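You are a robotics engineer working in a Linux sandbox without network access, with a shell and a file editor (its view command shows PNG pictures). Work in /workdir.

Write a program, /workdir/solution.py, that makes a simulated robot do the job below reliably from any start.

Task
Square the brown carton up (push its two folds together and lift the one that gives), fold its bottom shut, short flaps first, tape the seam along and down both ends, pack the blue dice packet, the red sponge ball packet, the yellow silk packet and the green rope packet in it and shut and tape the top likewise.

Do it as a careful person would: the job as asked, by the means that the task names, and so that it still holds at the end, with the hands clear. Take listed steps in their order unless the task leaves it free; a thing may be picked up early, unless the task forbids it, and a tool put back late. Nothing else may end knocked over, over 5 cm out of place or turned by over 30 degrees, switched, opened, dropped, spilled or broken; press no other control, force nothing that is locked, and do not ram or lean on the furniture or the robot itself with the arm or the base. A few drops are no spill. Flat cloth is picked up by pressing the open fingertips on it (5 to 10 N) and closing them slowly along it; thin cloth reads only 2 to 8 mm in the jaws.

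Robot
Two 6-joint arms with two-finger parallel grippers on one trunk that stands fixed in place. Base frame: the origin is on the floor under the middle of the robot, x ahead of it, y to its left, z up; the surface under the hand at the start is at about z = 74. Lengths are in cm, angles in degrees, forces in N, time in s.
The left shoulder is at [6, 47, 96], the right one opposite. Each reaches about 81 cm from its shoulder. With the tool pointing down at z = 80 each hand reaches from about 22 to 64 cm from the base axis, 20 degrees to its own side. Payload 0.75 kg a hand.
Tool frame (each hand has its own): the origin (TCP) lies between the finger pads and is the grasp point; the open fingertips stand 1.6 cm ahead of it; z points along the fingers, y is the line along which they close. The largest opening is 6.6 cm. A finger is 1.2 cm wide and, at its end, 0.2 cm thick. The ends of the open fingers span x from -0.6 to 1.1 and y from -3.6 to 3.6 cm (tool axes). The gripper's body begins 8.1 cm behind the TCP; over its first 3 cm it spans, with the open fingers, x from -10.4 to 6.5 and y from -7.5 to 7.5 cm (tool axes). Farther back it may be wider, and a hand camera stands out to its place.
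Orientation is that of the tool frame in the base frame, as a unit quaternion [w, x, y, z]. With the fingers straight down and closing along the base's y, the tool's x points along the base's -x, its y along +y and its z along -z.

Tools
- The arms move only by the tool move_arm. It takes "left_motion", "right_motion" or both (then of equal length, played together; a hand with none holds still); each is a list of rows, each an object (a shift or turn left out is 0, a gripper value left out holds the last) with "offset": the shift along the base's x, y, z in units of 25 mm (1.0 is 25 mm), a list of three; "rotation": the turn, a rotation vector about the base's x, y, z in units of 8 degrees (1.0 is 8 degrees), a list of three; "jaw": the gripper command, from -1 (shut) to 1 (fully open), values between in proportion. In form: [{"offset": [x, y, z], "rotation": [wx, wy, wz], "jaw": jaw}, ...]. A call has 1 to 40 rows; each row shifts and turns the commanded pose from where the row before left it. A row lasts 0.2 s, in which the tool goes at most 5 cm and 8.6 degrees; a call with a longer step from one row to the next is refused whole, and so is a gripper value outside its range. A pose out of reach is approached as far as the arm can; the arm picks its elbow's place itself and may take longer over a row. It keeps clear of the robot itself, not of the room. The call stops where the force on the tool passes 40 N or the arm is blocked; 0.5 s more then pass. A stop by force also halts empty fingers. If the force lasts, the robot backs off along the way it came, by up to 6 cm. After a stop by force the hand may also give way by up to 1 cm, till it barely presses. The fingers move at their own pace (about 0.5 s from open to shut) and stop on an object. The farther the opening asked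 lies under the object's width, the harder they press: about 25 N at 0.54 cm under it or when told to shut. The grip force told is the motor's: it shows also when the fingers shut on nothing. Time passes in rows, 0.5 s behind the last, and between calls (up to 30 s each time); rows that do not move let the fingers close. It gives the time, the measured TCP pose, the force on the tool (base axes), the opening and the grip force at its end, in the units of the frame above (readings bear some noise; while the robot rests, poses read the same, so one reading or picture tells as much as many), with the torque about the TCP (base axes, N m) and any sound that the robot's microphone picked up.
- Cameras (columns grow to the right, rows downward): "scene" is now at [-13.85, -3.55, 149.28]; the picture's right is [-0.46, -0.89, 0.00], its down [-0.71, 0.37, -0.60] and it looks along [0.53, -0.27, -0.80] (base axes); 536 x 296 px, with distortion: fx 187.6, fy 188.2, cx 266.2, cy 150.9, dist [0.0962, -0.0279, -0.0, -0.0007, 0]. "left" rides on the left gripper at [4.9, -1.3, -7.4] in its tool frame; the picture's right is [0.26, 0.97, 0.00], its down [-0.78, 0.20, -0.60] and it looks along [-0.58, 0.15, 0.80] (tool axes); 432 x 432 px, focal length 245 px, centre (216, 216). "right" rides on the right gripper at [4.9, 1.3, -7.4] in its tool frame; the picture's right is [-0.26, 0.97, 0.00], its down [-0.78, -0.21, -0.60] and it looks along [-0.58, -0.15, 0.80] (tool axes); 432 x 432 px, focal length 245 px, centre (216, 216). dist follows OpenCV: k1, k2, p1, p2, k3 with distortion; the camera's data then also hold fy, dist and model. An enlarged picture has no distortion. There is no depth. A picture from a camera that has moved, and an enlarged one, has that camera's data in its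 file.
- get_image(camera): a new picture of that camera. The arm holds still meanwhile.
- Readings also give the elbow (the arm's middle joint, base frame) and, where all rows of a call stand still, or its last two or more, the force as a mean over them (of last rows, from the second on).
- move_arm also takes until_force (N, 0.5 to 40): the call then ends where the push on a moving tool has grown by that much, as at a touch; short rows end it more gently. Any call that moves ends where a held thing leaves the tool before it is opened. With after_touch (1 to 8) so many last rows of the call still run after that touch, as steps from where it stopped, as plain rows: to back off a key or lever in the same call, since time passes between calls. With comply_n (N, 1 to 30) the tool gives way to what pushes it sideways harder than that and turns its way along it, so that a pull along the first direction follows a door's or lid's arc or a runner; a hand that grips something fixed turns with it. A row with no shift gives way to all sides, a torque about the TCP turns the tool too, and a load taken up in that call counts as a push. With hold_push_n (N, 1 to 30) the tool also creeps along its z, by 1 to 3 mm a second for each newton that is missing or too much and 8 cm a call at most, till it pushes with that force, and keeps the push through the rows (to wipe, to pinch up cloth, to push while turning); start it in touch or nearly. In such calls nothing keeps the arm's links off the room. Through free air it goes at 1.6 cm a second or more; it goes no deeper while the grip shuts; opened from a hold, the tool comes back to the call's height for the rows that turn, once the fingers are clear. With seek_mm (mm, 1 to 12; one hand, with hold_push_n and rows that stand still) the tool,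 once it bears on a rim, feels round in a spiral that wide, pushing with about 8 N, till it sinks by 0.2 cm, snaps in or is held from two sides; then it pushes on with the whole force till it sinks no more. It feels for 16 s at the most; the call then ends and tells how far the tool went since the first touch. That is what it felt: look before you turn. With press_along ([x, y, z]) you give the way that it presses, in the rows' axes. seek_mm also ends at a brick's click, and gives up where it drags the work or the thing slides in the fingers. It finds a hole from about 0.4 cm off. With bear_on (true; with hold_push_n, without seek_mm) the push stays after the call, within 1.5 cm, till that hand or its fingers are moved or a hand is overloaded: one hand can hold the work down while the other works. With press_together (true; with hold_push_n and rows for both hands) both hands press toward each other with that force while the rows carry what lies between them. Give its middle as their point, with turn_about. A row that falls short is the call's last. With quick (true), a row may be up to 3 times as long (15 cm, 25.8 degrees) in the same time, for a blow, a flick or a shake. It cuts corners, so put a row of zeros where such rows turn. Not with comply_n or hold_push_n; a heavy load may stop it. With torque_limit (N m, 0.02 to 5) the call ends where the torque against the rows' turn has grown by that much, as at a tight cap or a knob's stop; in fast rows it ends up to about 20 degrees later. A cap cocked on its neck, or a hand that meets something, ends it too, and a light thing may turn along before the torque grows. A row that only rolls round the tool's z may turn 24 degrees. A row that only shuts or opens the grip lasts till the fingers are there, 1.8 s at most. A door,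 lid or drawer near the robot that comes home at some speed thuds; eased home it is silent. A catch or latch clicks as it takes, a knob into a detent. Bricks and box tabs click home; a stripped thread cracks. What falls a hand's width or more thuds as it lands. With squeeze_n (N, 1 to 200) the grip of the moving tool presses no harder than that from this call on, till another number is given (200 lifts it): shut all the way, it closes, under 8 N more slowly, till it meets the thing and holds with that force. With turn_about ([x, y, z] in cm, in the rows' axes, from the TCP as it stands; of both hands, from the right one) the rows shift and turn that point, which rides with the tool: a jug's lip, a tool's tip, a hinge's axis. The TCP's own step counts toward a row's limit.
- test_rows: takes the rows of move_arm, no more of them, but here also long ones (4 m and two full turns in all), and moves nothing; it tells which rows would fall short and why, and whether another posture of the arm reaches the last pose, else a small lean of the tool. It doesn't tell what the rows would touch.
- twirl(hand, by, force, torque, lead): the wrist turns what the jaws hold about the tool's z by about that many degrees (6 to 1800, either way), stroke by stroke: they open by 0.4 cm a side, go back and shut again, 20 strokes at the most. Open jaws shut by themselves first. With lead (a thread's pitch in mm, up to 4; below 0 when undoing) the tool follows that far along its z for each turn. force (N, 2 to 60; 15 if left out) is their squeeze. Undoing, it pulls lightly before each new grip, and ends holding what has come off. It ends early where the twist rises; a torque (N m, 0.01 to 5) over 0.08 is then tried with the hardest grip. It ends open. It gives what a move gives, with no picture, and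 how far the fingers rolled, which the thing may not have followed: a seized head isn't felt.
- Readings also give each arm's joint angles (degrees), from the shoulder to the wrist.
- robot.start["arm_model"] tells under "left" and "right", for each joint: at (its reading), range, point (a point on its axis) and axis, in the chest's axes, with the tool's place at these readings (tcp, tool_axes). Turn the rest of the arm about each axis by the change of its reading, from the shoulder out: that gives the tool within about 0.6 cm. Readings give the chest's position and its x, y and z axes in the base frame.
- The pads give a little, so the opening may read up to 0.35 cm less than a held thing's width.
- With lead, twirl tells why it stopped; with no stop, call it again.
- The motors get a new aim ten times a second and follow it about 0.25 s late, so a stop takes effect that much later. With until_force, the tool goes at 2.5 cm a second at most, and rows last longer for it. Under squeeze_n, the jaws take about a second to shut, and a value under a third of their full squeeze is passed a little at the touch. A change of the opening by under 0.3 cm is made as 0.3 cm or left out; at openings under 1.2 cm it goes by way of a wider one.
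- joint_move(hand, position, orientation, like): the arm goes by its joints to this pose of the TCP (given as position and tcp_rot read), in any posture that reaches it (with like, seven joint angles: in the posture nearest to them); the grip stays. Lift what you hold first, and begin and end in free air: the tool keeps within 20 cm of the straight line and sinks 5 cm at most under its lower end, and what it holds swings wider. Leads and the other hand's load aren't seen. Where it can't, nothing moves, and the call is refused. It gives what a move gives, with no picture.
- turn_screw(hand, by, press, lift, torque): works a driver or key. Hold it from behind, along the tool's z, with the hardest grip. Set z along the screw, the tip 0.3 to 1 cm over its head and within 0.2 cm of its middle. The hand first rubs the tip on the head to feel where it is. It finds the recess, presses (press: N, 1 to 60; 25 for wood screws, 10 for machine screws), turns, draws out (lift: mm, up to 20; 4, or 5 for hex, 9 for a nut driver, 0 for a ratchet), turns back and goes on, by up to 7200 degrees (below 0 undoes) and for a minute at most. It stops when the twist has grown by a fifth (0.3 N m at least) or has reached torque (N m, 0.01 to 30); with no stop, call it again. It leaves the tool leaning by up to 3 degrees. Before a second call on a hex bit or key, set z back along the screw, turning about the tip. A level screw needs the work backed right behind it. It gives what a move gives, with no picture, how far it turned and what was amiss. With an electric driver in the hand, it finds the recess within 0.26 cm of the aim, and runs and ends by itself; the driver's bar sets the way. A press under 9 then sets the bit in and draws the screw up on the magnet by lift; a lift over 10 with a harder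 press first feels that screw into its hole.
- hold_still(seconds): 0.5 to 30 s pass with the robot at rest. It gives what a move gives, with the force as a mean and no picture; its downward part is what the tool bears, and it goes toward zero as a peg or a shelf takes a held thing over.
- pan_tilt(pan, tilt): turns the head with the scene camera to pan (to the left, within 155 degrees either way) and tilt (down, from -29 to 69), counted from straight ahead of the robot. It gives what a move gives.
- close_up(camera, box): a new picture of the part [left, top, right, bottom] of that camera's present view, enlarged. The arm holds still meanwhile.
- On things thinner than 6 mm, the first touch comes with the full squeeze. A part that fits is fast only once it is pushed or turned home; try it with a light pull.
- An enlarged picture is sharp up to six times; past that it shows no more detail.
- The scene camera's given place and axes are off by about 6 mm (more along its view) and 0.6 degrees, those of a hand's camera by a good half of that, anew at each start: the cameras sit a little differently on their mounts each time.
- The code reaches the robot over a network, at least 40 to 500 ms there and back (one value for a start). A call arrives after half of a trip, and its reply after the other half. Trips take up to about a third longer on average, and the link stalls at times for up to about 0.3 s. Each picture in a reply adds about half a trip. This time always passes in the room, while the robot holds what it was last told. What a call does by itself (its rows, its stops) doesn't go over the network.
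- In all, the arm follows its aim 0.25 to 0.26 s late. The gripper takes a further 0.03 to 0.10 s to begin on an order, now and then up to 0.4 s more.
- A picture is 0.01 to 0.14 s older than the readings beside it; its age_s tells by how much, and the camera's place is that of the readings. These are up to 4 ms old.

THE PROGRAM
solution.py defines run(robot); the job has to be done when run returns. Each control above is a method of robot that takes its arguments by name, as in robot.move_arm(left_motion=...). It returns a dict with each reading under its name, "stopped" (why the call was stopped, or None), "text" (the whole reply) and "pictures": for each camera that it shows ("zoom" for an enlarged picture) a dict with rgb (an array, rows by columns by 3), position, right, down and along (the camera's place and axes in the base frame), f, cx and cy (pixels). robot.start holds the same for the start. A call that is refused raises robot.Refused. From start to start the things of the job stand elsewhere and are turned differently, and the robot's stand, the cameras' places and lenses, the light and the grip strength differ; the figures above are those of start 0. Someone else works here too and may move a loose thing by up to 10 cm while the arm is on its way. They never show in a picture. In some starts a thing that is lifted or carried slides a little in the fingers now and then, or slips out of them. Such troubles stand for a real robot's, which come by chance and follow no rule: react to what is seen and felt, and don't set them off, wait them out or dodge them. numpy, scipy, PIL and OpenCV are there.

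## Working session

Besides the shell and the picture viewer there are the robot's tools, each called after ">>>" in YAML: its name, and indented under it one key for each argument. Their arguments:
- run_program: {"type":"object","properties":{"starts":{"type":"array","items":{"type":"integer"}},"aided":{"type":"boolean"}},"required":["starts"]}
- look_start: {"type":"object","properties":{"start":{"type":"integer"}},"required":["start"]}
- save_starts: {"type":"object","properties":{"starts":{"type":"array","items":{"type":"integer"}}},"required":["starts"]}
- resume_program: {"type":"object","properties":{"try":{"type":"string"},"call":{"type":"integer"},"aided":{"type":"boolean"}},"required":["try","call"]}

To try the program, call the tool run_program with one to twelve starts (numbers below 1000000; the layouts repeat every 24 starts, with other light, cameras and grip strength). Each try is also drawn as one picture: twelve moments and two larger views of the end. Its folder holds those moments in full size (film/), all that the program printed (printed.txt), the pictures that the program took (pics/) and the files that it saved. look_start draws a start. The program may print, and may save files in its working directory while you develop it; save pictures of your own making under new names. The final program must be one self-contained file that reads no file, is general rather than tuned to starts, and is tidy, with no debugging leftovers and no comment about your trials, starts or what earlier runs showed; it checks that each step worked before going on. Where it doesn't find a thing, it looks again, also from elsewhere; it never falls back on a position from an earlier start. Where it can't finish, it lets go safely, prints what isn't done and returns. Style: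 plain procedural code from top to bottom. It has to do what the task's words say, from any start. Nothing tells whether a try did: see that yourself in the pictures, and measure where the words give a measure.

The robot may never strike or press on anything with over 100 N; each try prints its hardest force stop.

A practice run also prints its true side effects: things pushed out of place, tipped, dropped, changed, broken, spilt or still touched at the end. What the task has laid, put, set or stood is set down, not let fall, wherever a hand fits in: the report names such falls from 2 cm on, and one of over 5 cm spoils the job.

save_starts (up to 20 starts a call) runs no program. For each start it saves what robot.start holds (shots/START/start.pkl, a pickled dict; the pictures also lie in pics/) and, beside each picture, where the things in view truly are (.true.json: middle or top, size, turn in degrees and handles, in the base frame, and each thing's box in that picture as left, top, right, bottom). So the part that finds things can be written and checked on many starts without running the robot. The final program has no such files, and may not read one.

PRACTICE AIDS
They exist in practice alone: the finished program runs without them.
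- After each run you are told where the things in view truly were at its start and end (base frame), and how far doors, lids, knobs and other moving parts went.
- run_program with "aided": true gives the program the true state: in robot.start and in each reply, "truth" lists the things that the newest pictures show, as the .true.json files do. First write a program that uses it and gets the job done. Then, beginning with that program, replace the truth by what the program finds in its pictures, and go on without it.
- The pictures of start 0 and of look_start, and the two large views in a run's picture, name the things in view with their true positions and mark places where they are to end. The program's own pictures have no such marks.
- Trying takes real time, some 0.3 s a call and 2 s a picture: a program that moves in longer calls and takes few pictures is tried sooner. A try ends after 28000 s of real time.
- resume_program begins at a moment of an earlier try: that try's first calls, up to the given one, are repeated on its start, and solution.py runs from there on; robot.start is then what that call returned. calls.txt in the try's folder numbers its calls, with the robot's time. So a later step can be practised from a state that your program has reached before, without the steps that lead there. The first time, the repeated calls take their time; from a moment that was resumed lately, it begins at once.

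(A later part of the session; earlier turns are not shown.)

View /workdir/view/m0.png

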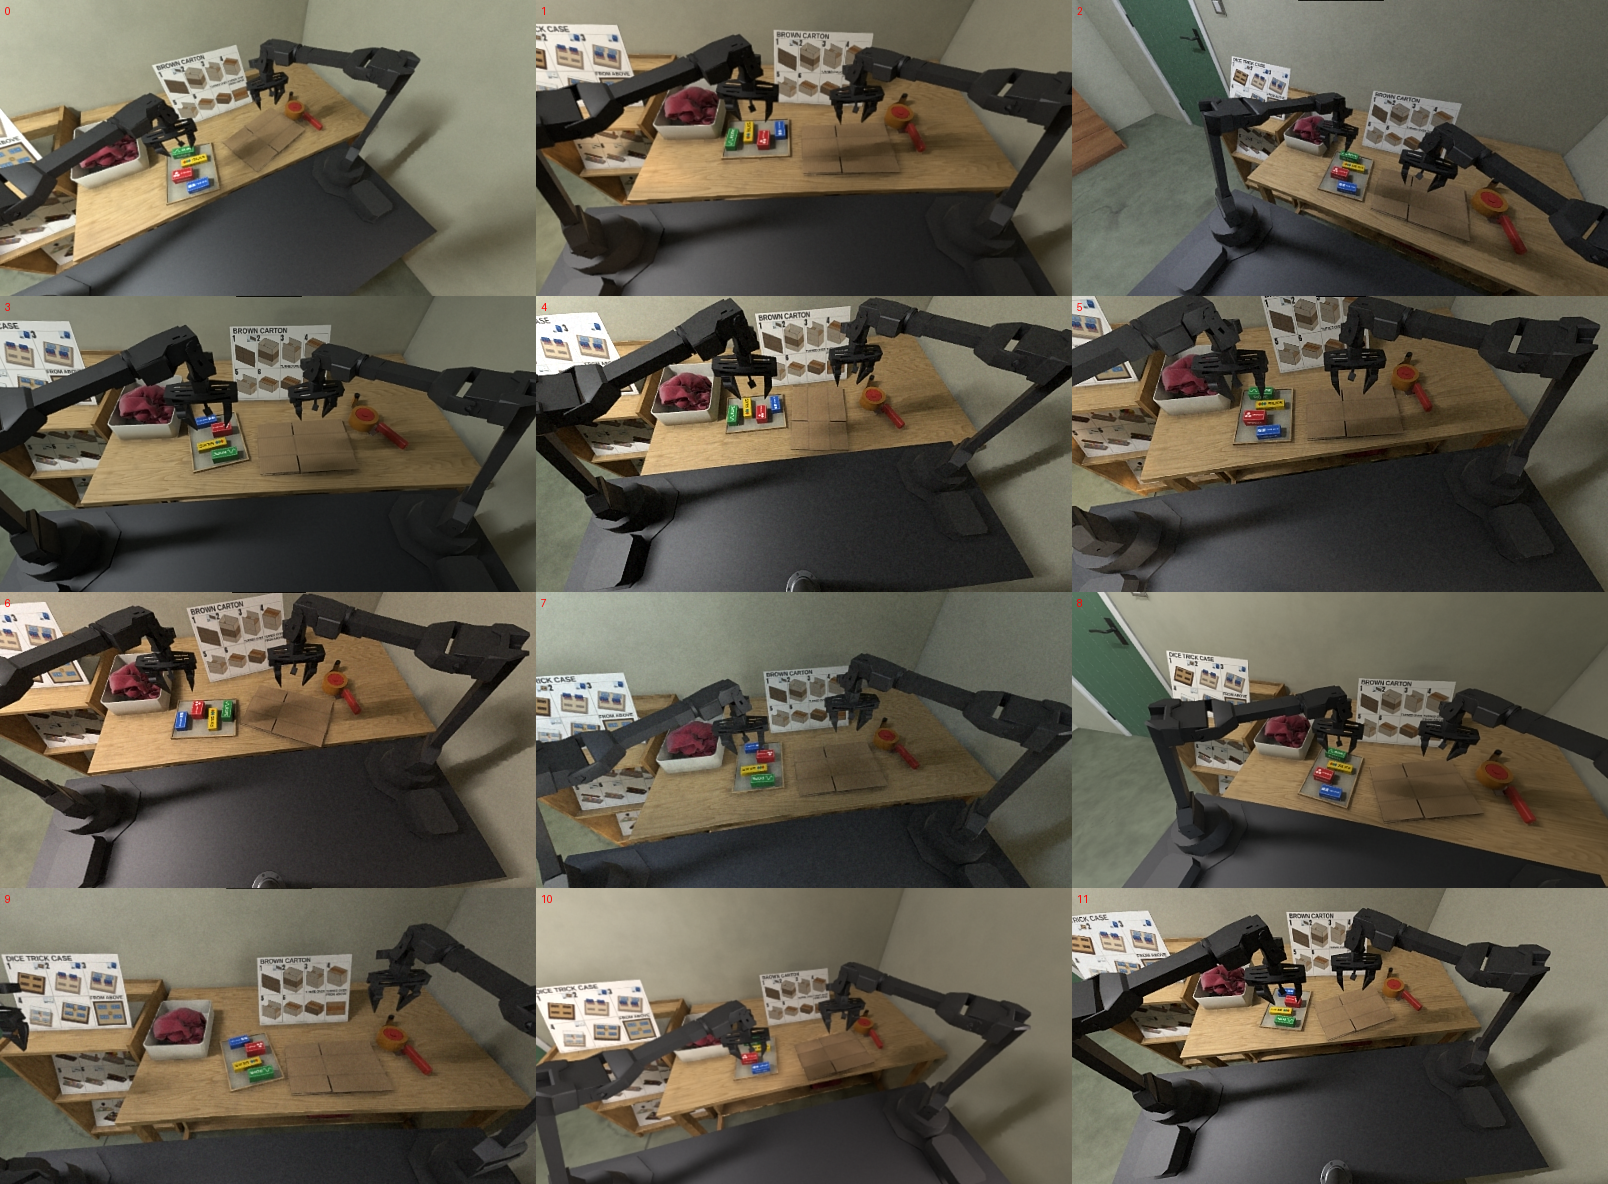

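View /workdir/view/m1.png

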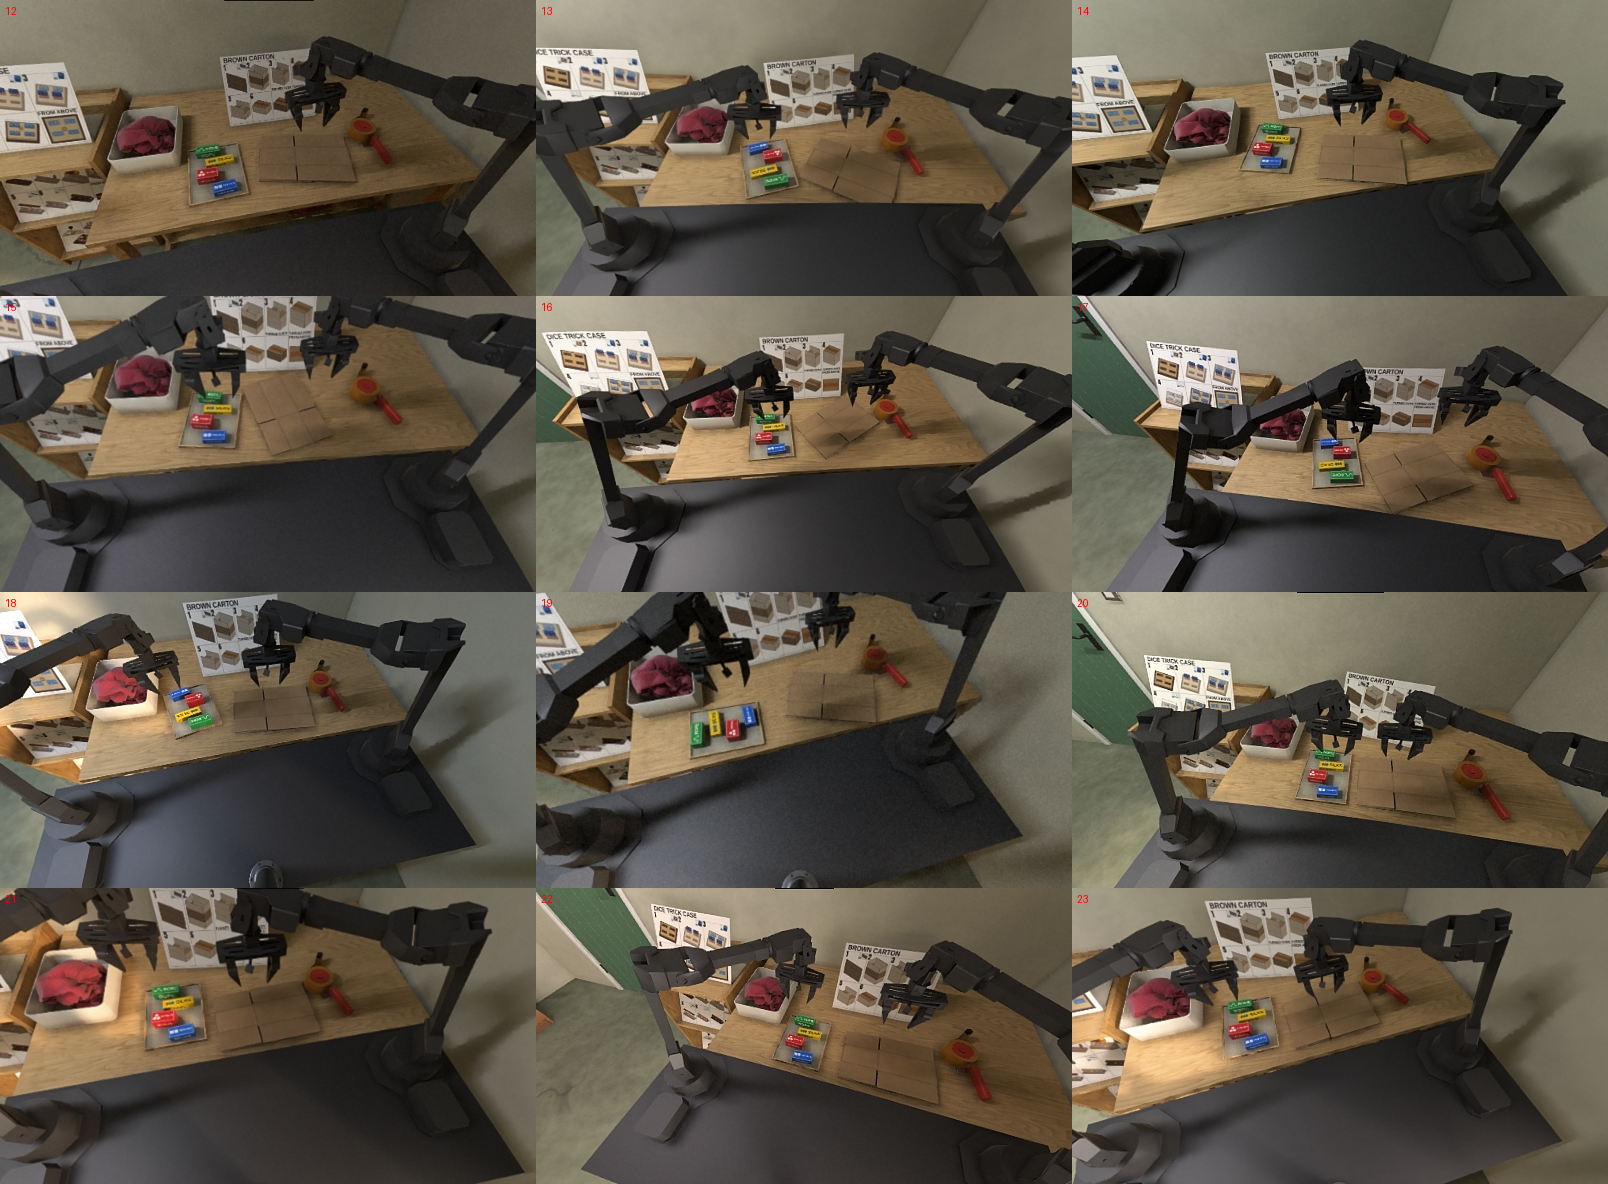

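```bash
cd /workdir; cat > solution.py <<'EOF'
import numpy as np
def run(robot):
    print(robot.start.keys())
    print(robot.start.get('truth'))
    r=robot.move_arm(left_motion=[{"offset":[-0.2,1.5,0.5]}]*8,right_motion=[{"offset":[-0.2,-1.5,0.5]}]*8)
    print(r['text']); print(r.keys()); print(r['pictures'].keys())
    r=robot.pan_tilt(pan=-10,tilt=42)
    print(r['text']); print(r['pictures'].keys())
    r=robot.get_image(camera='scene')
    print(r['text']); print(r['pictures'].keys())
    p=r['pictures']['scene']
    def px(P):
        d=np.array(P)-p['position']
        z=d@p['along']
        return p['cx']+p['f']*(d@p['right'])/z, p['cy']+p['f']*(d@p['down'])/z
    for P,w in [([80,-12,87],55),([80,-2,92],25),([80,-22,92],25),([76,-2,80],25),([76,-22,80],25),([54,-47,77],35),([43,-20,74],55)]:
        u,v=px(P)
        r=robot.close_up(camera='scene',box=[int(u-w),int(v-w*.8),int(u+w),int(v+w*.8)])
        print(r['text']); print({k:(v if k!='rgb' else v.shape) for k,v in r['pictures']['zoom'].items()})
EOF
```

```text
(no output)
```

>>> run_program:
  starts: [1]
  aided: true

```text
start 1: the program ran to its end; ended at 8 s after 10 calls; force stops 0; side effects: none; picture: runs/003_start1/film.png
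truly, at the start (base frame, cm): brown carton middle [43.5, -13.8, 74.2], turned -91.0 degrees; blue dice packet middle [52.5, 6.3, 76.0], turned 4.0 degrees; brown carton inside top [39.0, -13.7, 81.8], turned -91.0 degrees; red sponge ball packet middle [46.9, 12.8, 76.5], turned -1.0 degrees; yellow silk packet middle [51.9, 19.4, 75.8], turned 3.0 degrees; green rope packet middle [47.8, 25.6, 76.3], turned -2.0 degrees; brown carton front bottom flap middle [34.6, -13.6, 74.2], turned to 0.0 degrees (shut 90.0, open 0.0); brown carton left bottom flap middle [35.1, -10.1, 74.8], turned to 0.0 degrees (shut 90.0, open 0.0); brown carton left wall middle [43.6, -10.3, 74.8], turned to 2.0 degrees (shut 90.0, open 0.0); brown carton back bottom flap middle [34.4, -28.6, 75.1], turned to 0.0 degrees (shut 90.0, open 0.0); brown carton back wall middle [43.3, -28.8, 75.1], turned to 178.0 degrees (shut 90.0, open 0.0); brown carton front top flap middle [52.4, -13.9, 74.2], turned to 0.0 degrees (shut 90.0, open 0.0); brown carton left top flap middle [52.1, -10.4, 74.8], turned to 0.0 degrees (shut 90.0, open 0.0); brown carton back top flap middle [52.2, -28.9, 75.1], turned to 0.0 degrees (shut 90.0, open 0.0); stock tray middle [49.9, 15.8, 74.6], turned 1.0 degrees; red tape gun middle [54.1, -47.1, 76.9], turned 3.0 degrees
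truly, at the end (base frame, cm): brown carton middle [43.5, -13.8, 74.2], turned -91.0 degrees; blue dice packet middle [52.5, 6.3, 76.0], turned 4.0 degrees; brown carton inside top [39.0, -13.7, 81.8], turned -91.0 degrees; red sponge ball packet middle [46.9, 12.8, 76.5], turned -1.0 degrees; yellow silk packet middle [51.9, 19.4, 75.8], turned 3.0 degrees; green rope packet middle [47.8, 25.6, 76.3], turned -2.0 degrees; brown carton right bottom flap middle [34.7, -32.1, 74.4], turned to -0.0 degrees (shut 90.0, open 0.0); brown carton back bottom flap middle [34.4, -28.6, 75.1], turned to 0.0 degrees (shut 90.0, open 0.0); red tape gun middle [54.1, -47.1, 76.9], turned 3.0 degrees; brown carton back wall middle [43.3, -28.8, 75.1], turned to 178.0 degrees (shut 90.0, open 0.0); brown carton back top flap middle [52.2, -28.9, 75.1], turned to 0.0 degrees (shut 90.0, open 0.0)
truly, parts that move: brown carton front bottom flap turns from 90 (shut) to 0 (open) degrees: 0 at the start, 0 to 0 on the way, 0 at the end; brown carton left bottom flap turns from 90 (shut) to 0 (open) degrees: 0 at the start, 0 to 0 on the way, 0 at the end; brown carton left wall turns from 90 (shut) to 0 (open) degrees: 2 at the start, 2 to 2 on the way, 2 at the end; brown carton back bottom flap turns from 90 (shut) to 0 (open) degrees: 0 at the start, 0 to 0 on the way, 0 at the end; brown carton back wall turns from 90 (shut) to 0 (open) degrees: 178 at the start, 178 to 178 on the way, 178 at the end; brown carton front top flap turns from 90 (shut) to 0 (open) degrees: 0 at the start, 0 to 0 on the way, 0 at the end; brown carton left top flap turns from 90 (shut) to 0 (open) degrees: 0 at the start, 0 to 0 on the way, 0 at the end; brown carton back top flap turns from 90 (shut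) to 0 (open) degrees: 0 at the start, 0 to 0 on the way, 0 at the end
ight_wrist_force: [0.5, 0.5, -7.2]
right_torque: [0.04, -0.27, -0.03]
right_finger_gap: 6.6
right_finger_force: 0.2
right_joint angles: [-1.9, -14.6, 0.0, 104.5, 0.1, 91.8, -2.2]
right_elbow: [4.22, -46.9, 126.5]
chest position: [-0.01, 0.01, 96.0]
chest axes: [[1.0, 0.0, 0.0], [0.0, 1.0, 0.0], [0.0, 0.0, 1.0]]
head pan, tilt: [-9.9, 42.0]
dict_keys([])
taken
dict_keys(['scene'])
3.37 times; it has an f, cx and cy of its own
{'position': array([-12.03,  -1.51, 150.95]), 'right': array([-0.172 , -0.9851,  0.    ]), 'down': array([-0.6587,  0.115 , -0.7435]), 'along': array([ 0.7324, -0.1279, -0.6687]), 'f': 758.6, 'cx': 304.8, 'cy': 242.7, 'age_s': 0.075, 'rgb': (294, 536, 3)}
7.39 times; it has an f, cx and cy of its own
{'position': array([-12.03,  -1.51, 150.95]), 'right': array([-0.172 , -0.9851,  0.    ]), 'down': array([-0.6587,  0.115 , -0.7435]), 'along': array([ 0.7324, -0.1279, -0.6687]), 'f': 1662.2, 'cx': 511.4, 'cy': 409.8, 'age_s': 0.088, 'rgb': (294, 536, 3)}
7.42 times; it has an f, cx and cy of its own
{'position': array([-12.03,  -1.51, 150.95]), 'right': array([-0.172 , -0.9851,  0.    ]), 'down': array([-0.6587,  0.115 , -0.7435]), 'along': array([ 0.7324, -0.1279, -0.6687]), 'f': 1668.9, 'cx': 202.7, 'cy': 440.2, 'age_s': 0.101, 'rgb': (294, 536, 3)}
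7.36 times; it has an f, cx and cy of its own
{'position': array([-12.03,  -1.51, 150.95]), 'right': array([-0.172 , -0.9851,  0.    ]), 'down': array([-0.6587,  0.115 , -0.7435]), 'along': array([ 0.7324, -0.1279, -0.6687]), 'f': 1655.7, 'cx': 488.9, 'cy': 226.4, 'age_s': 0.08, 'rgb': (294, 536, 3)}
7.38 times; it has an f, cx and cy of its own
{'position': array([-12.03,  -1.51, 150.95]), 'right': array([-0.172 , -0.9851,  0.    ]), 'down': array([-0.6587,  0.115 , -0.7435]), 'along': array([ 0.7324, -0.1279, -0.6687]), 'f': 1659.0, 'cx': 195.8, 'cy': 263.1, 'age_s': 0.093, 'rgb': (294, 536, 3)}
5.29 times; it has an f, cx and cy of its own
{'position': array([-12.03,  -1.51, 150.95]), 'right': array([-0.172 , -0.9851,  0.    ]), 'down': array([-0.6587,  0.115 , -0.7435]), 'along': array([ 0.7324, -0.1279, -0.6687]), 'f': 1188.7, 'cx': -105.9, 'cy': 78.1, 'age_s': 0.096, 'rgb': (294, 536, 3)}
3.39 times; it has an f, cx and cy of its own
{'position': array([-12.03,  -1.51, 150.95]), 'right': array([-0.172 , -0.9851,  0.    ]), 'down': array([-0.6587,  0.115 , -0.7435]), 'along': array([ 0.7324, -0.1279, -0.6687]), 'f': 762.8, 'cx': 198.4, 'cy': -0.3, 'age_s': 0.076, 'rgb': (294, 536, 3)}
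```

```bash
cd /workdir; ls -R runs; cat runs/003_start1/calls.txt; head -c 6000 runs/003_start1/printed.txt
```

```text
runs:
003_start1

runs/003_start1:
calls.txt
film
film.png
pics
printed.txt
solution.py

runs/003_start1/film:
00_0s.png
01_0s.png
02_0s.png
03_4s.png
04_4s.png
05_4s.png
06_4s.png
07_4s.png
08_4s.png
09_8s.png
10_8s.png
11_8s.png

runs/003_start1/pics:
000_left.json
000_left.png
000_right.json
000_right.png
000_scene.json
000_scene.png
003_scene.json
003_scene.png
004_zoom.json
004_zoom.png
005_zoom.json
005_zoom.png
006_zoom.json
006_zoom.png
007_zoom.json
007_zoom.png
008_zoom.json
008_zoom.png
009_zoom.json
009_zoom.png
010_zoom.json
010_zoom.png
1 2.3 s move_arm
2 3.7 s pan_tilt
3 4.0 s get_image
4 4.5 s close_up
5 5.0 s close_up
6 5.5 s close_up
7 6.0 s close_up
8 6.4 s close_up
9 6.9 s close_up
10 7.4 s close_up
dict_keys(['stopped', 'text', 'time_s', 'left_position', 'left_tcp_rot', 'left_wrist_force', 'left_torque', 'left_finger_gap', 'left_finger_force', 'left_joint angles', 'left_elbow', 'right_position', 'right_tcp_rot', 'right_wrist_force', 'right_torque', 'right_finger_gap', 'right_finger_force', 'right_joint angles', 'right_elbow', 'chest position', 'chest axes', 'head pan, tilt', 'truth', 'pictures', 'arm_model'])
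[{'name': 'brown carton', 'centre': [43.5, -13.8, 74.2], 'size': [22.0, 10.1, 0.4], 'yaw': -91.0, 'tilt': 0, 'foot_top_z': [74.0, 74.3]}, {'name': 'blue dice packet', 'centre': [52.5, 6.3, 76.0], 'size': [8.5, 4.2, 2.8], 'yaw': 4.0, 'tilt': 0, 'foot_top_z': [74.6, 77.4]}, {'name': 'brown carton inside', 'top': [39.0, -13.7, 81.8], 'size': [20.8, 13.8], 'yaw': -91.0}, {'name': 'red sponge ball packet', 'centre': [46.9, 12.8, 76.5], 'size': [7.8, 4.6, 3.8], 'yaw': -1.0, 'tilt': 0, 'foot_top_z': [74.6, 78.4]}, {'name': 'yellow silk packet', 'centre': [51.9, 19.4, 75.8], 'size': [11.0, 3.6, 2.4], 'yaw': 3.0, 'tilt': 0, 'foot_top_z': [74.6, 77.0]}, {'name': 'green rope packet', 'centre': [47.8, 25.6, 76.3], 'size': [9.5, 4.0, 3.4], 'yaw': -2.0, 'tilt': 0, 'foot_top_z': [74.6, 78.0]}, {'name': 'brown carton front bottom flap', 'centre': [34.6, -13.6, 74.2], 'handles': [[31.7, -10.0, 74.2]], 'moves': 'turns', 'axis': [0.02, 1.0, 0.0], 'pivot': [38.4, -13.7, 74.2], 'now': 0.0, 'shut_open': [90.0, 0.0]}, {'name': 'brown carton left bottom flap', 'centre': [35.1, -10.1, 74.8], 'handles': [[32.1, -12.5, 74.9]], 'moves': 'turns', 'axis': [-0.02, -1.0, 0.03], 'pivot': [38.9, -10.2, 74.8], 'now': 0.0, 'shut_open': [90.0, 0.0]}, {'name': 'brown carton left wall', 'centre': [43.6, -10.3, 74.8], 'moves': 'turns', 'axis': [-1.0, 0.02, 0.0], 'pivot': [43.4, -17.8, 74.9], 'now': 2.0, 'shut_open': [90.0, 0.0]}, {'name': 'brown carton back bottom flap', 'centre': [34.4, -28.6, 75.1], 'handles': [[31.4, -32.1, 75.1]], 'moves': 'turns', 'axis': [-0.02, -1.0, 0.0], 'pivot': [38.2, -28.7, 75.1], 'now': 0.0, 'shut_open': [90.0, 0.0]}, {'name': 'brown carton back wall', 'centre': [43.3, -28.8, 75.1], 'moves': 'turns', 'axis': [-1.0, 0.02, 0.0], 'pivot': [43.1, -39.8, 74.9], 'now': 178.0, 'shut_open':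 [90.0, 0.0]}, {'name': 'brown carton front top flap', 'centre': [52.4, -13.9, 74.2], 'handles': [[55.4, -14.0, 74.2]], 'moves': 'turns', 'axis': [-0.02, -1.0, 0.0], 'pivot': [48.6, -13.9, 74.2], 'now': 0.0, 'shut_open': [90.0, 0.0]}, {'name': 'brown carton left top flap', 'centre': [52.1, -10.4, 74.8], 'handles': [[55.0, -10.4, 74.8]], 'moves': 'turns', 'axis': [0.02, 1.0, -0.03], 'pivot': [48.2, -10.3, 74.8], 'now': 0.0, 'shut_open': [90.0, 0.0]}, {'name': 'brown carton back top flap', 'centre': [52.2, -28.9, 75.1], 'handles': [[55.1, -29.0, 75.1]], 'moves': 'turns', 'axis': [0.02, 1.0, 0.0], 'pivot': [48.3, -28.8, 75.1], 'now': 0.0, 'shut_open': [90.0, 0.0]}, {'name': 'stock tray', 'centre': [49.9, 15.8, 74.6], 'size': [21.0, 27.0, 1.3], 'yaw': 1.0, 'tilt': 0, 'foot_top_z': [74.0, 75.3]}, {'name': 'red tape gun', 'centre': [54.1, -47.1, 76.9], 'size': [30.7, 12.5, 5.8], 'yaw': 3.0, 'tilt': 0, 'foot_top_z': [74.0, 79.8], 'handles': [[44.9, -49.4, 76.9]]}]
time_s: 2.3
left_position: [29.59, 41.35, 113.43]
left_tcp_rot: [-0.003, 0.001, 1.0, 0.0]
left_wrist_force: [5.3, -1.0, 1.8]
left_torque: [0.02, -0.36, 0.02]
left_finger_gap: 6.6
left_finger_force: 0.1
left_joint angles: [13.4, -20.2, 0.0, 96.3, 0.1, 104.2, 13.3]
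left_elbow: [1.4, 48.09, 126.21]
right_position: [33.63, -47.86, 106.58]
right_tcp_rot: [-0.014, -0.001, 1.0, 0.002]
right_wrist_force: [0.9, 0.1, -6.1]
right_torque: [0.06, -0.26, -0.01]
right_finger_gap: 6.6
right_finger_force: 0.0
right_joint angles: [-1.9, -14.6, 0.0, 104.6, 0.1, 91.7, -2.0]
right_elbow: [4.22, -46.9, 126.5]
left joints allow a turn about the tool's z of: [180.0, -160.0]
right joints allow a turn about the tool's z of: [170.0, -170.0]
chest position: [-0.01, 0.01, 96.0]
chest axes: [[1.0, 0.0, 0.0], [0.0, 1.0, 0.0], [0.0, 0.0, 1.0]]
head pan, tilt: [-3.1, 53.6]
dict_keys(['stopped', 'text', 'time_s', 'left_position', 'left_tcp_rot', 'left_wrist_force', 'left_torque', 'left_finger_gap', 'left_finger_force', 'left_joint angles', 'left_elbow', 'right_position', 'right_tcp_rot', 'right_wrist_force', 'right_torque', 'right_finger_gap', 'right_finger_force', 'right_joint angles', 'right_elbow', "left joints allow a turn about the tool's z of", "right joints allow a turn about the tool's z of", 'chest position', 'chest axes', 'head pan, tilt', 'truth', 'pictures'])
dict_keys([])
time_s: 3.7
left_position: [29.55, 41.35, 113.43]
left_tcp_rot: [-0.003, 0.001, 1.0, 0.0]
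left_wrist_force: [4.8, -2.1, 1.4]
left_torque: [0.06, -0.35, 0.04]
left_finger_gap: 6.6
left_finger_force: 0.1
left_joint angles: [13.4, -20.2, 0.0, 96.3, 0.1, 104.3, 13.3]
left_elbow: [1.4, 48.09, 126.21]
right_position: [33.62, -47.88, 106.63]
right_tcp_rot: [-0.014, -0.002, 1.0, 0.002]
right_wrist_force: [0.5, 0.5, -7.2]
right_torque: [0.04, -0.27, -0.03]
right_finger_gap: 6.6
right_finger_force: 0.2
right_joint angles: [-1.9, -14.6, 0.0, 104.5, 0.1, 91.8, -2.2]
right_elbow: [4.22, -46.9, 126.5]
chest position: [-0.01, 0.01, 96.0]
chest axes: [[1.0, 0.0, 0.0], [0.0, 1.0, 0.0], [0.0, 0.0, 1.0]]
head pan, tilt: [-9.9, 42.0]
dict_keys([])
taken
dict_keys(['scene'])
3.37 times; it has an f, cx and cy of its own
{'position': array([-12.03,  -1.51, 150.95]), 'right': array([-0.172 , -0.9851,  0.    ]), 'down': array([-0.6587,  0.115 , -0.7435]), 'along': array([ 0.7324, -0.1279, -0.6687]), 'f': 758.6, 'cx': 304.8, 'cy': 242.7, 'age_s': 0.075, 'rgb': (294, 536, 3)}
7.39 times; it has an f, cx and cy of its own
{'position': array([-12.03,  -1.51, 150.95]), 'right': array([-0.172 , -0.9851,  0.    ]), 'down': array([-0.6587,  0.115 , -0.7435]), 'along': array([ 0.7324, -0.1279, -0.6687]), 'f': 1662.2, 'cx': 511.4, 'cy': 409.8, 'age_s': 0.088, 'rgb': (294, 536, 3)}
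7.42 times; it has an f, cx and cy of its own
{'position': arr
```

View /workdir/runs/003_start1/film.png

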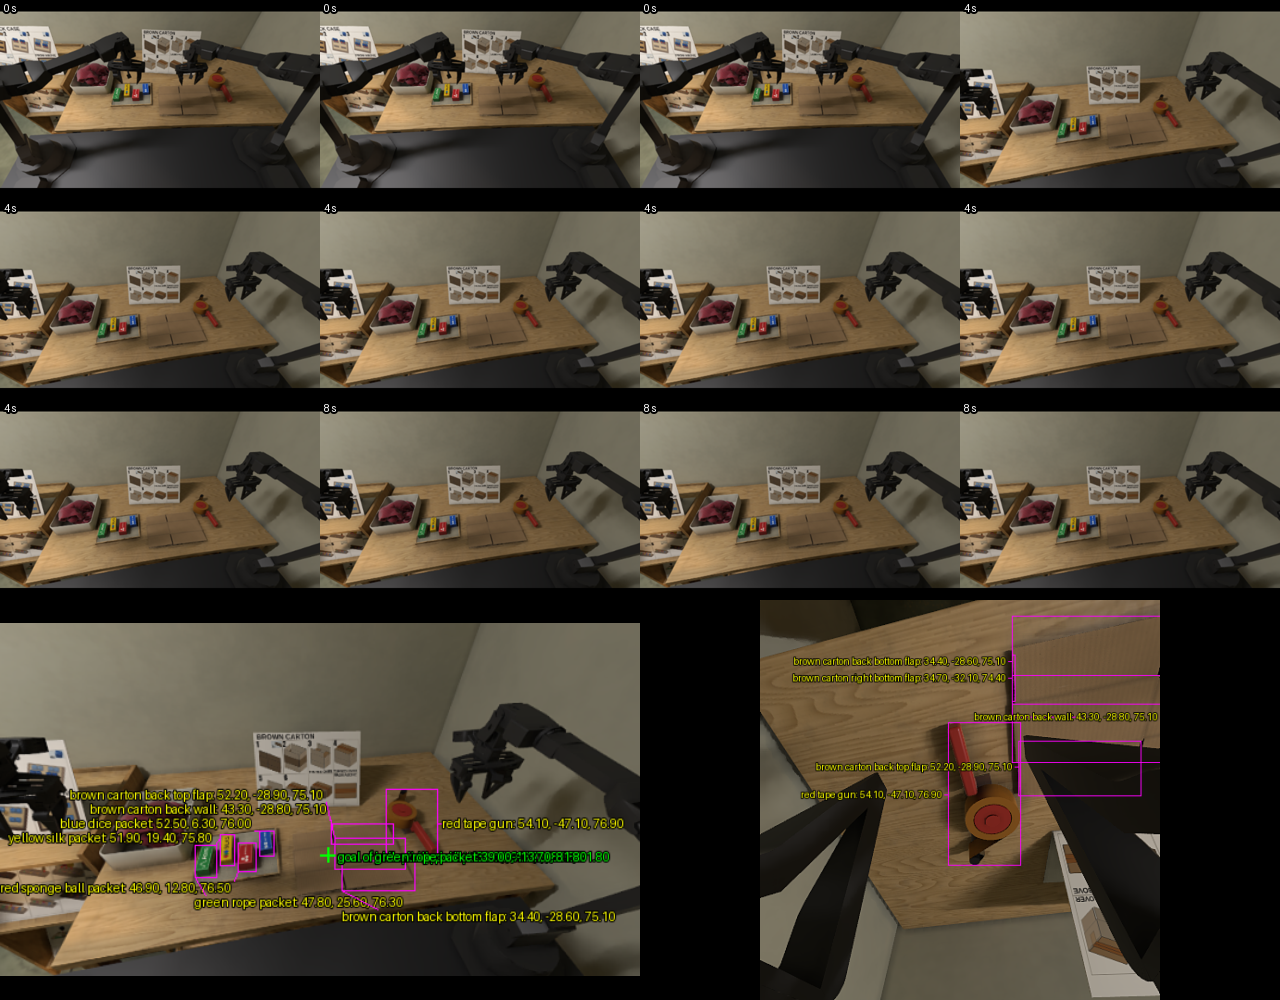

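```bash
cd /workdir; cat > mont.py <<'EOF'
import sys
from PIL import Image, ImageDraw
# usage: mont.py out cols scale files...
out=sys.argv[1]; cols=int(sys.argv[2]); sc=float(sys.argv[3]); fs=sys.argv[4:]
ims=[Image.open(f).convert('RGB') for f in fs]
ims=[i.resize((int(i.width*sc),int(i.height*sc)),Image.LANCZOS) for i in ims]
w=max(i.width for i in ims); h=max(i.height for i in ims)
rows=(len(ims)+cols-1)//cols
W=Image.new('RGB',(w*cols,h*rows))
for k,(i,f) in enumerate(zip(ims,fs)):
    ImageDraw.Draw(i).text((4,4),f.split('/')[-1][:-4],fill=(255,255,0))
    W.paste(i,((k%cols)*w,(k//cols)*h))
W.save(out)
EOF
python3 mont.py view/a.png 2 1.5 runs/003_start1/pics/00[4-9]_zoom.png runs/003_start1/pics/010_zoom.png
```

```text
(no output)
```

View /workdir/view/a.png

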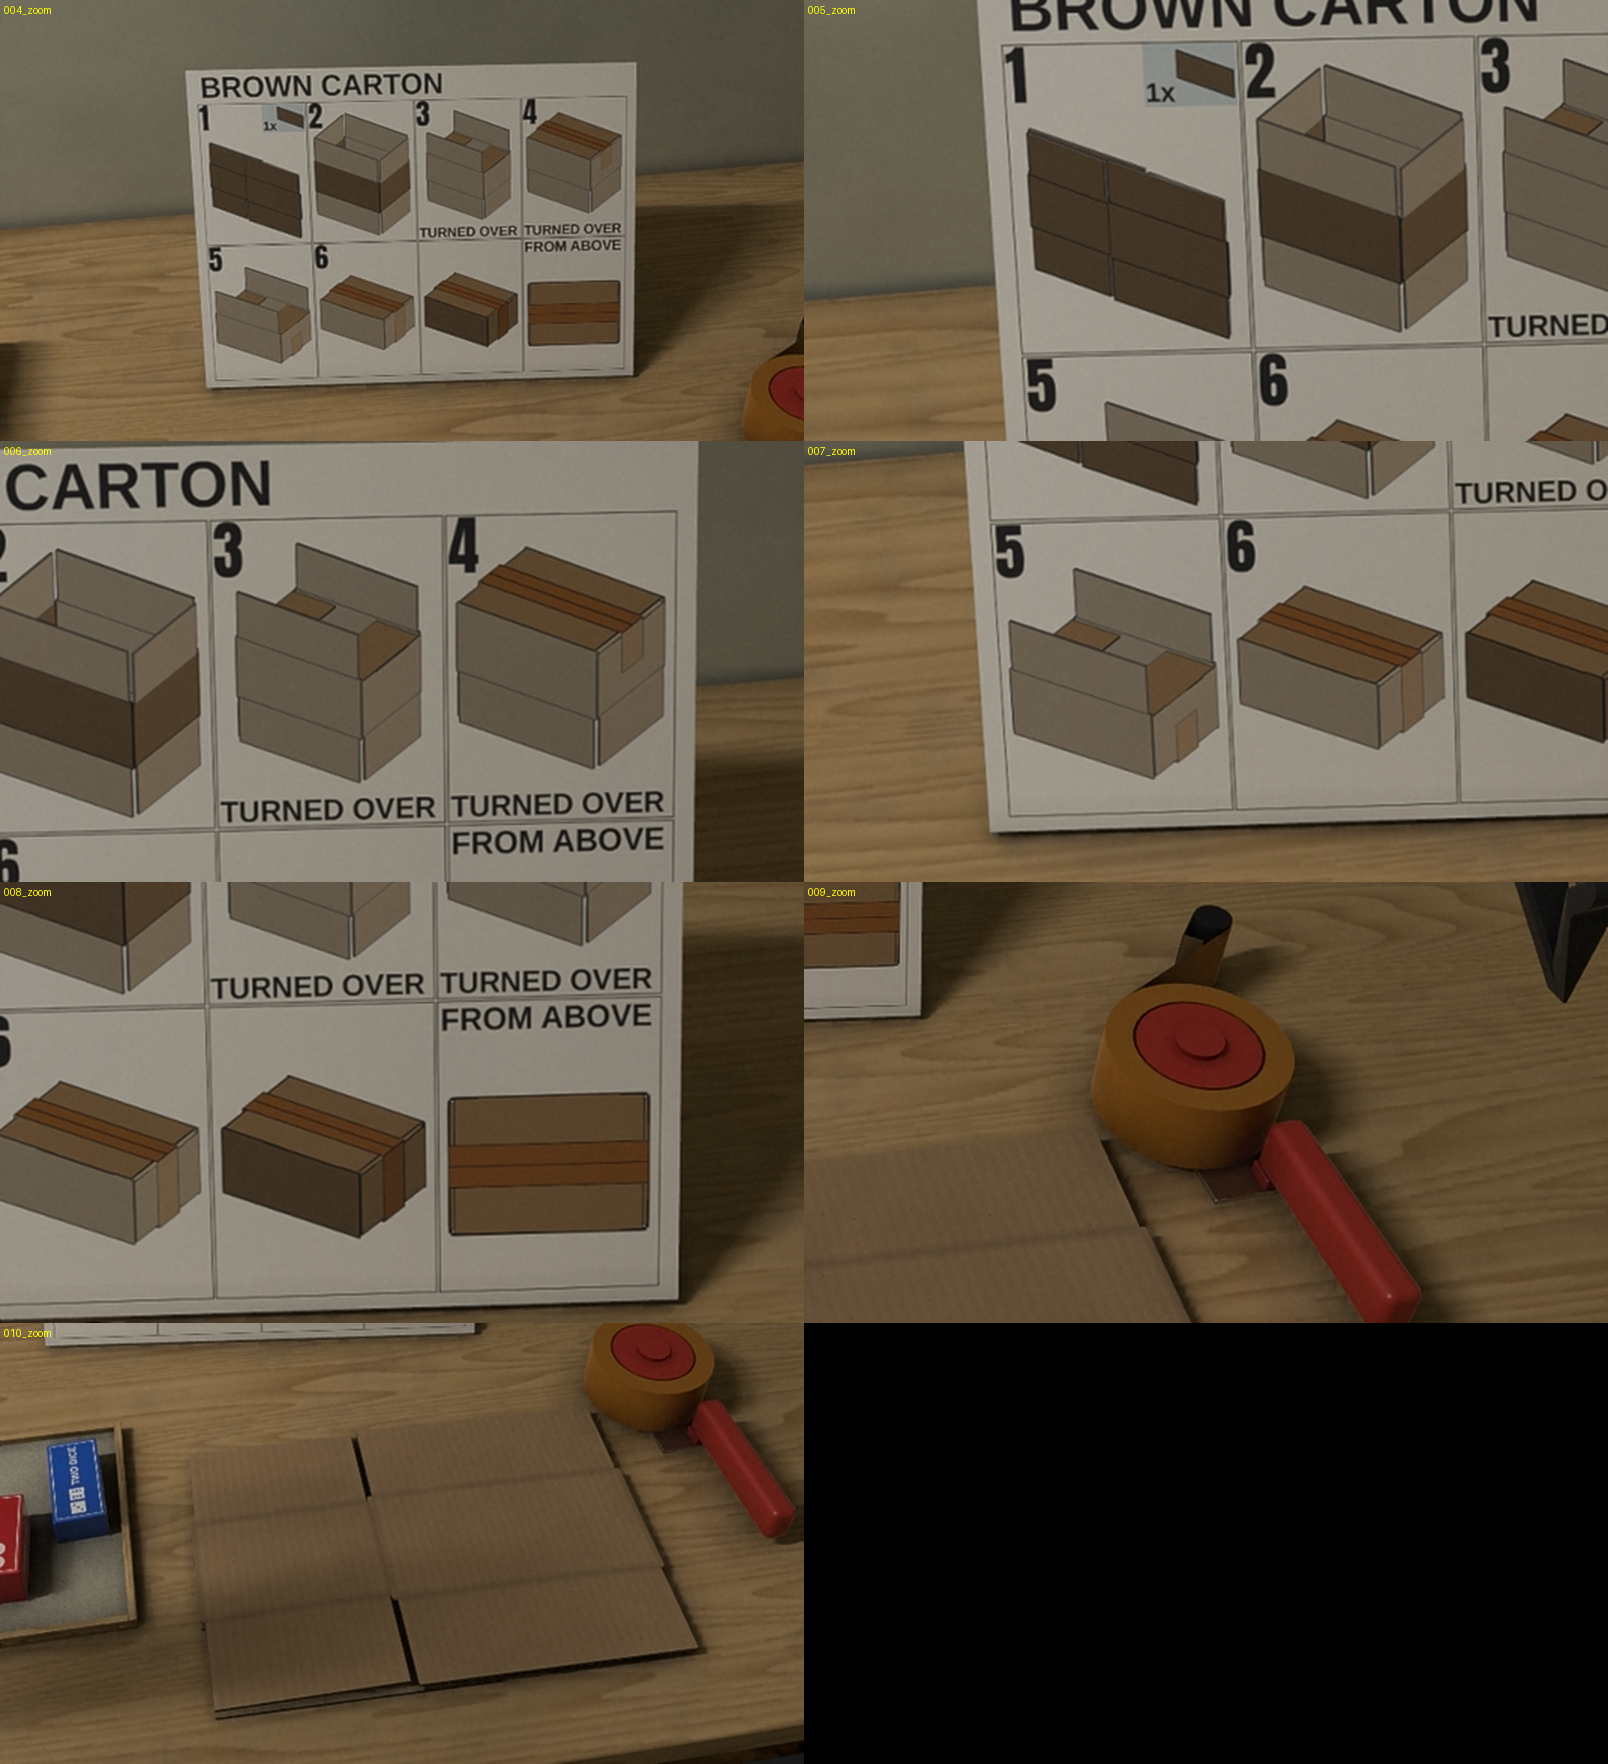

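```bash
mkdir -p /workdir/dev; cd /workdir; cat > dev/lib0.py <<'EOF'
import numpy as np, json, pickle
from scipy.spatial.transform import Rotation as Rot
np.set_printoptions(precision=2, suppress=True, linewidth=200)
S = {}
def V(*a): return np.array(a, float)
def unit(v): v=np.asarray(v,float); return v/np.linalg.norm(v)
def rot(axis, deg): return Rot.from_rotvec(unit(axis)*np.radians(deg)).as_matrix()
def quat2R(q): return Rot.from_quat([q[1],q[2],q[3],q[0]]).as_matrix()
def R2quat(R): q=Rot.from_matrix(R).as_quat(); return [float(q[3]),float(q[0]),float(q[1]),float(q[2])]
def rotvec(R): return np.degrees(Rot.from_matrix(R).as_rotvec())
def frame(z, y=None, x=None):
    z=unit(z)
    if y is not None:
        y=np.asarray(y,float); y=unit(y-z*(y@z)); return np.column_stack([np.cross(y,z),y,z])
    x=np.asarray(x,float); x=unit(x-z*(x@z)); return np.column_stack([x,np.cross(z,x),z])
DOWN=frame([0,0,-1],y=[0,1,0])
def init(robot):
    S['robot']=robot; S['r']=robot.start; S['T']={}; S['n']=0
    note(robot.start)
    S['cmd']={h:pose(h) for h in ('left','right')}
def note(r):
    if 'left_position' in r: S['r']=r
    for t in r.get('truth') or []: S['T'][t['name']]=t
    return r
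def pose(h): return np.array(S['r'][h+'_position'],float), quat2R(S['r'][h+'_tcp_rot'])
def force(h): return np.array(S['r'][h+'_wrist_force'],float)
def show(tag=''):
    r=S['r']; s=f"[{S['n']}] {tag} t={r['time_s']}"
    for h in ('left','right'):
        p,R=pose(h); cp,cR=S['cmd'][h]
        s+=f" | {h[0]} p{p} e{p-cp} a{np.linalg.norm(rotvec(R@cR.T)):.1f} F{force(h)} g{r[h+'_finger_gap']}"
    if r.get('stopped'): s+=' STOP '+str(r['stopped'])
    print(s)
def rows_for(start, wps, counts):
    rows=[]; p0,R0=start
    for (p1,R1,jaw),n in zip(wps,counts):
        d=(p1-p0)/n/2.5; w=rotvec(R1@R0.T)/n/8
        for i in range(n):
            row={'offset':[float(v) for v in d],'rotation':[float(v) for v in w]}
            if jaw is not None: row['jaw']=float(jaw)
            rows.append(row)
        p0,R0=p1,R1
    return rows
def move(left=None, right=None, step=3.0, turn=7.0, still=0, tag='', **kw):
    """each hand: a waypoint (p,R[,jaw]) or a list of them"""
    plan={}
    for h,w in (('left',left),('right',right)):
        if w is None: continue
        if isinstance(w,tuple): w=[w]
        p0,R0=S['cmd'][h]; out=[]
        for x in w:
            p=p0 if x[0] is None else np.array(x[0],float); R=R0 if len(x)<2 or x[1] is None else x[1]
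            out.append((p,R,x[2] if len(x)>2 else None)); p0,R0=p,R
        plan[h]=out
    m=max(len(w) for w in plan.values())
    counts=[1]*m
    for h,w in plan.items():
        while len(w)<m: w.append(w[-1])
        p0,R0=S['cmd'][h]
        for i,(p,R,j) in enumerate(w):
            counts[i]=max(counts[i],int(np.ceil(np.linalg.norm(p-p0)/step-1e-6)),int(np.ceil(np.linalg.norm(rotvec(R@R0.T))/turn-1e-6))); p0,R0=p,R
    rows={h:rows_for(S['cmd'][h],w,counts)+[{'offset':[0,0,0]}]*still for h,w in plan.items()}
    N=sum(counts)+still
    for a in range(0,N,40):
        r=note(S['robot'].move_arm(**{h+'_motion':x[a:a+40] for h,x in rows.items()},**kw)); S['n']+=1
        if r['stopped']: break
    for h,w in plan.items():
        S['cmd'][h]=pose(h) if r['stopped'] else (w[-1][0],w[-1][1])
    show(tag)
    extra=[l for l in r['text'].split('\n') if not l.startswith(('time_s','left_','right_','chest','head','left joints','right joints'))]
    if extra: print('     >>',' / '.join(extra))
    return r
def jaw(h, v, rows=3, **kw):
    return move(**{h:(None,None,v)}, still=rows, tag=f'jaw {h} {v}', **kw)
def pic(cam):
    S['n']+=1
    return note(S['robot'].get_image(camera=cam))['pictures'][cam]
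def project(c,P):
    d=np.asarray(P,float)-c['position']; z=d@c['along']
    x=(d@c['right'])/z; y=(d@c['down'])/z
    if 'dist' in c:
        k1,k2,p1,p2,k3=c['dist']; r2=x*x+y*y; g=1+k1*r2+k2*r2*r2+k3*r2**3
        x,y=x*g+2*p1*x*y+p2*(r2+2*x*x), y*g+p1*(r2+2*y*y)+2*p2*x*y
    return np.stack([c['cx']+c['f']*x, c['cy']+c.get('fy',c['f'])*y],-1)
def head(P):
    d=np.asarray(P,float)-V(-13,0,149.5)
    S['n']+=2
    note(S['robot'].pan_tilt(pan=float(np.degrees(np.arctan2(d[1],d[0]))),tilt=float(np.degrees(np.arctan2(-d[2],np.hypot(d[0],d[1]))))))
    S['scene']=note(S['robot'].get_image(camera='scene'))['pictures']['scene']
    return S['scene']
def zoom(P,half,c=None,cam='scene'):
    c=c or S['scene']; u,v=project(c,P); w=half*c['f']/((np.asarray(P,float)-c['position'])@c['along'])
    H,W=c['rgb'].shape[:2]; wu=w*W/H
    S['n']+=1
    return note(S['robot'].close_up(camera=cam,box=[int(max(0,u-wu)),int(max(0,v-w)),int(min(W,u+wu)),int(min(H,v+w))]))['pictures']['zoom']
CAM={'left':(V(4.9,-1.3,-7.4),np.column_stack([unit([.26,.97,0]),unit([-.78,.20,-.60]),unit([-.58,.15,.80])])),
     'right':(V(4.9,1.3,-7.4),np.column_stack([unit([-.26,.97,0]),unit([-.78,-.21,-.60]),unit([-.58,-.15,.80])]))}
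def tr(*names):
    for n,t in S['T'].items():
        if any(k in n for k in names):
            print('     T',n.replace('brown carton','bc'),t.get('centre',t.get('top')),*[f'{k}={t[k]}' for k in ('yaw','tilt','now') if k in t])
EOF
cat > dev/kin.py <<'EOF'
import numpy as np, pickle
from scipy.spatial.transform import Rotation as Rot
def rot(a,d): return Rot.from_rotvec(np.array(a,float)/np.linalg.norm(a)*np.radians(d)).as_matrix()
s=pickle.load(open('/workdir/shots/0/start.pkl','rb'))
for h in ('left','right'):
    m=s['arm_model'][h]
    P=np.array(m['point']); A=np.array(m['axis']); t=np.array(m['tcp']); R=np.array(m['tool_axes']).T
    for j in range(7):
        if np.linalg.norm(A[j])<.5: continue
        Q=rot(A[j],-m['at'][j])
        for k in range(j+1,7):
            P[k]=P[j]+Q@(P[k]-P[j]); A[k]=Q@A[k]
        t=P[j]+Q@(t-P[j]); R=Q@R
    print(h); print(np.round(P,2)); print(np.round(A,2)); print(np.round(t,2)); print(np.round(R,2))
EOF
python3 dev/kin.py
cat > dev/e1.py <<'EOF'
def run(robot):
    init(robot)
    g=S['T']['red tape gun']; G=V(*g['centre'])
    move(left=([30,35,108],DOWN), right=([36,-45,104],DOWN))
    # views of the gun with the right hand camera
    for tcp,z in [(G+V(-4,0,17),[0,0,-1]),(G+V(6,0,12),[0.2,0,-1]),(G+V(4,14,10),[0.3,-0.6,-1]),(G+V(4,-14,9),[0.3,0.8,-1]),(G+V(-14,0,12),[0.3,0,-1])]:
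        z=unit(z)
        if abs(z[1])>0.1: R=frame(z,x=[-0.5,-np.sign(z[1])*1,0])
        else: R=frame(z,y=[0,1,0])
        move(right=(tcp+V(0,0,5),R)); move(right=(tcp,R))
        c=pic('right')
        zoom(G+V(10,0,0),9,c,'right')
        move(right=(tcp+V(0,0,5),R))
EOF
cat dev/lib0.py dev/e1.py > solution.py
```

```text
left
[[ 6.   47.   -4.81]
 [ 6.   47.    0.  ]
 [ 6.   47.    0.  ]
 [11.96 47.   30.  ]
 [11.95 47.   49.99]
 [11.95 47.   60.  ]
 [11.95 47.   70.47]]
[[ 0.  0. -1.]
 [-0.  1.  0.]
 [ 0.  0.  0.]
 [-0.  1. -0.]
 [ 0. -0. -1.]
 [-0.  1. -0.]
 [ 0. -0. -1.]]
[11.94 47.   79.97]
[[ 1.  0. -0.]
 [-0.  1.  0.]
 [ 0. -0.  1.]]
right
[[  6.   -47.    -4.8 ]
 [  6.   -47.     0.  ]
 [  6.   -47.     0.  ]
 [ 11.96 -47.    30.  ]
 [ 11.95 -47.01  50.  ]
 [ 11.95 -47.    60.  ]
 [ 11.95 -47.    70.47]]
[[ 0.  0.  1.]
 [ 0.  1.  0.]
 [ 0.  0.  0.]
 [ 0.  1. -0.]
 [ 0. -0.  1.]
 [-0.  1.  0.]
 [-0. -0.  1.]]
[ 11.95 -47.    79.97]
[[ 1. -0. -0.]
 [ 0.  1. -0.]
 [ 0.  0.  1.]]
```

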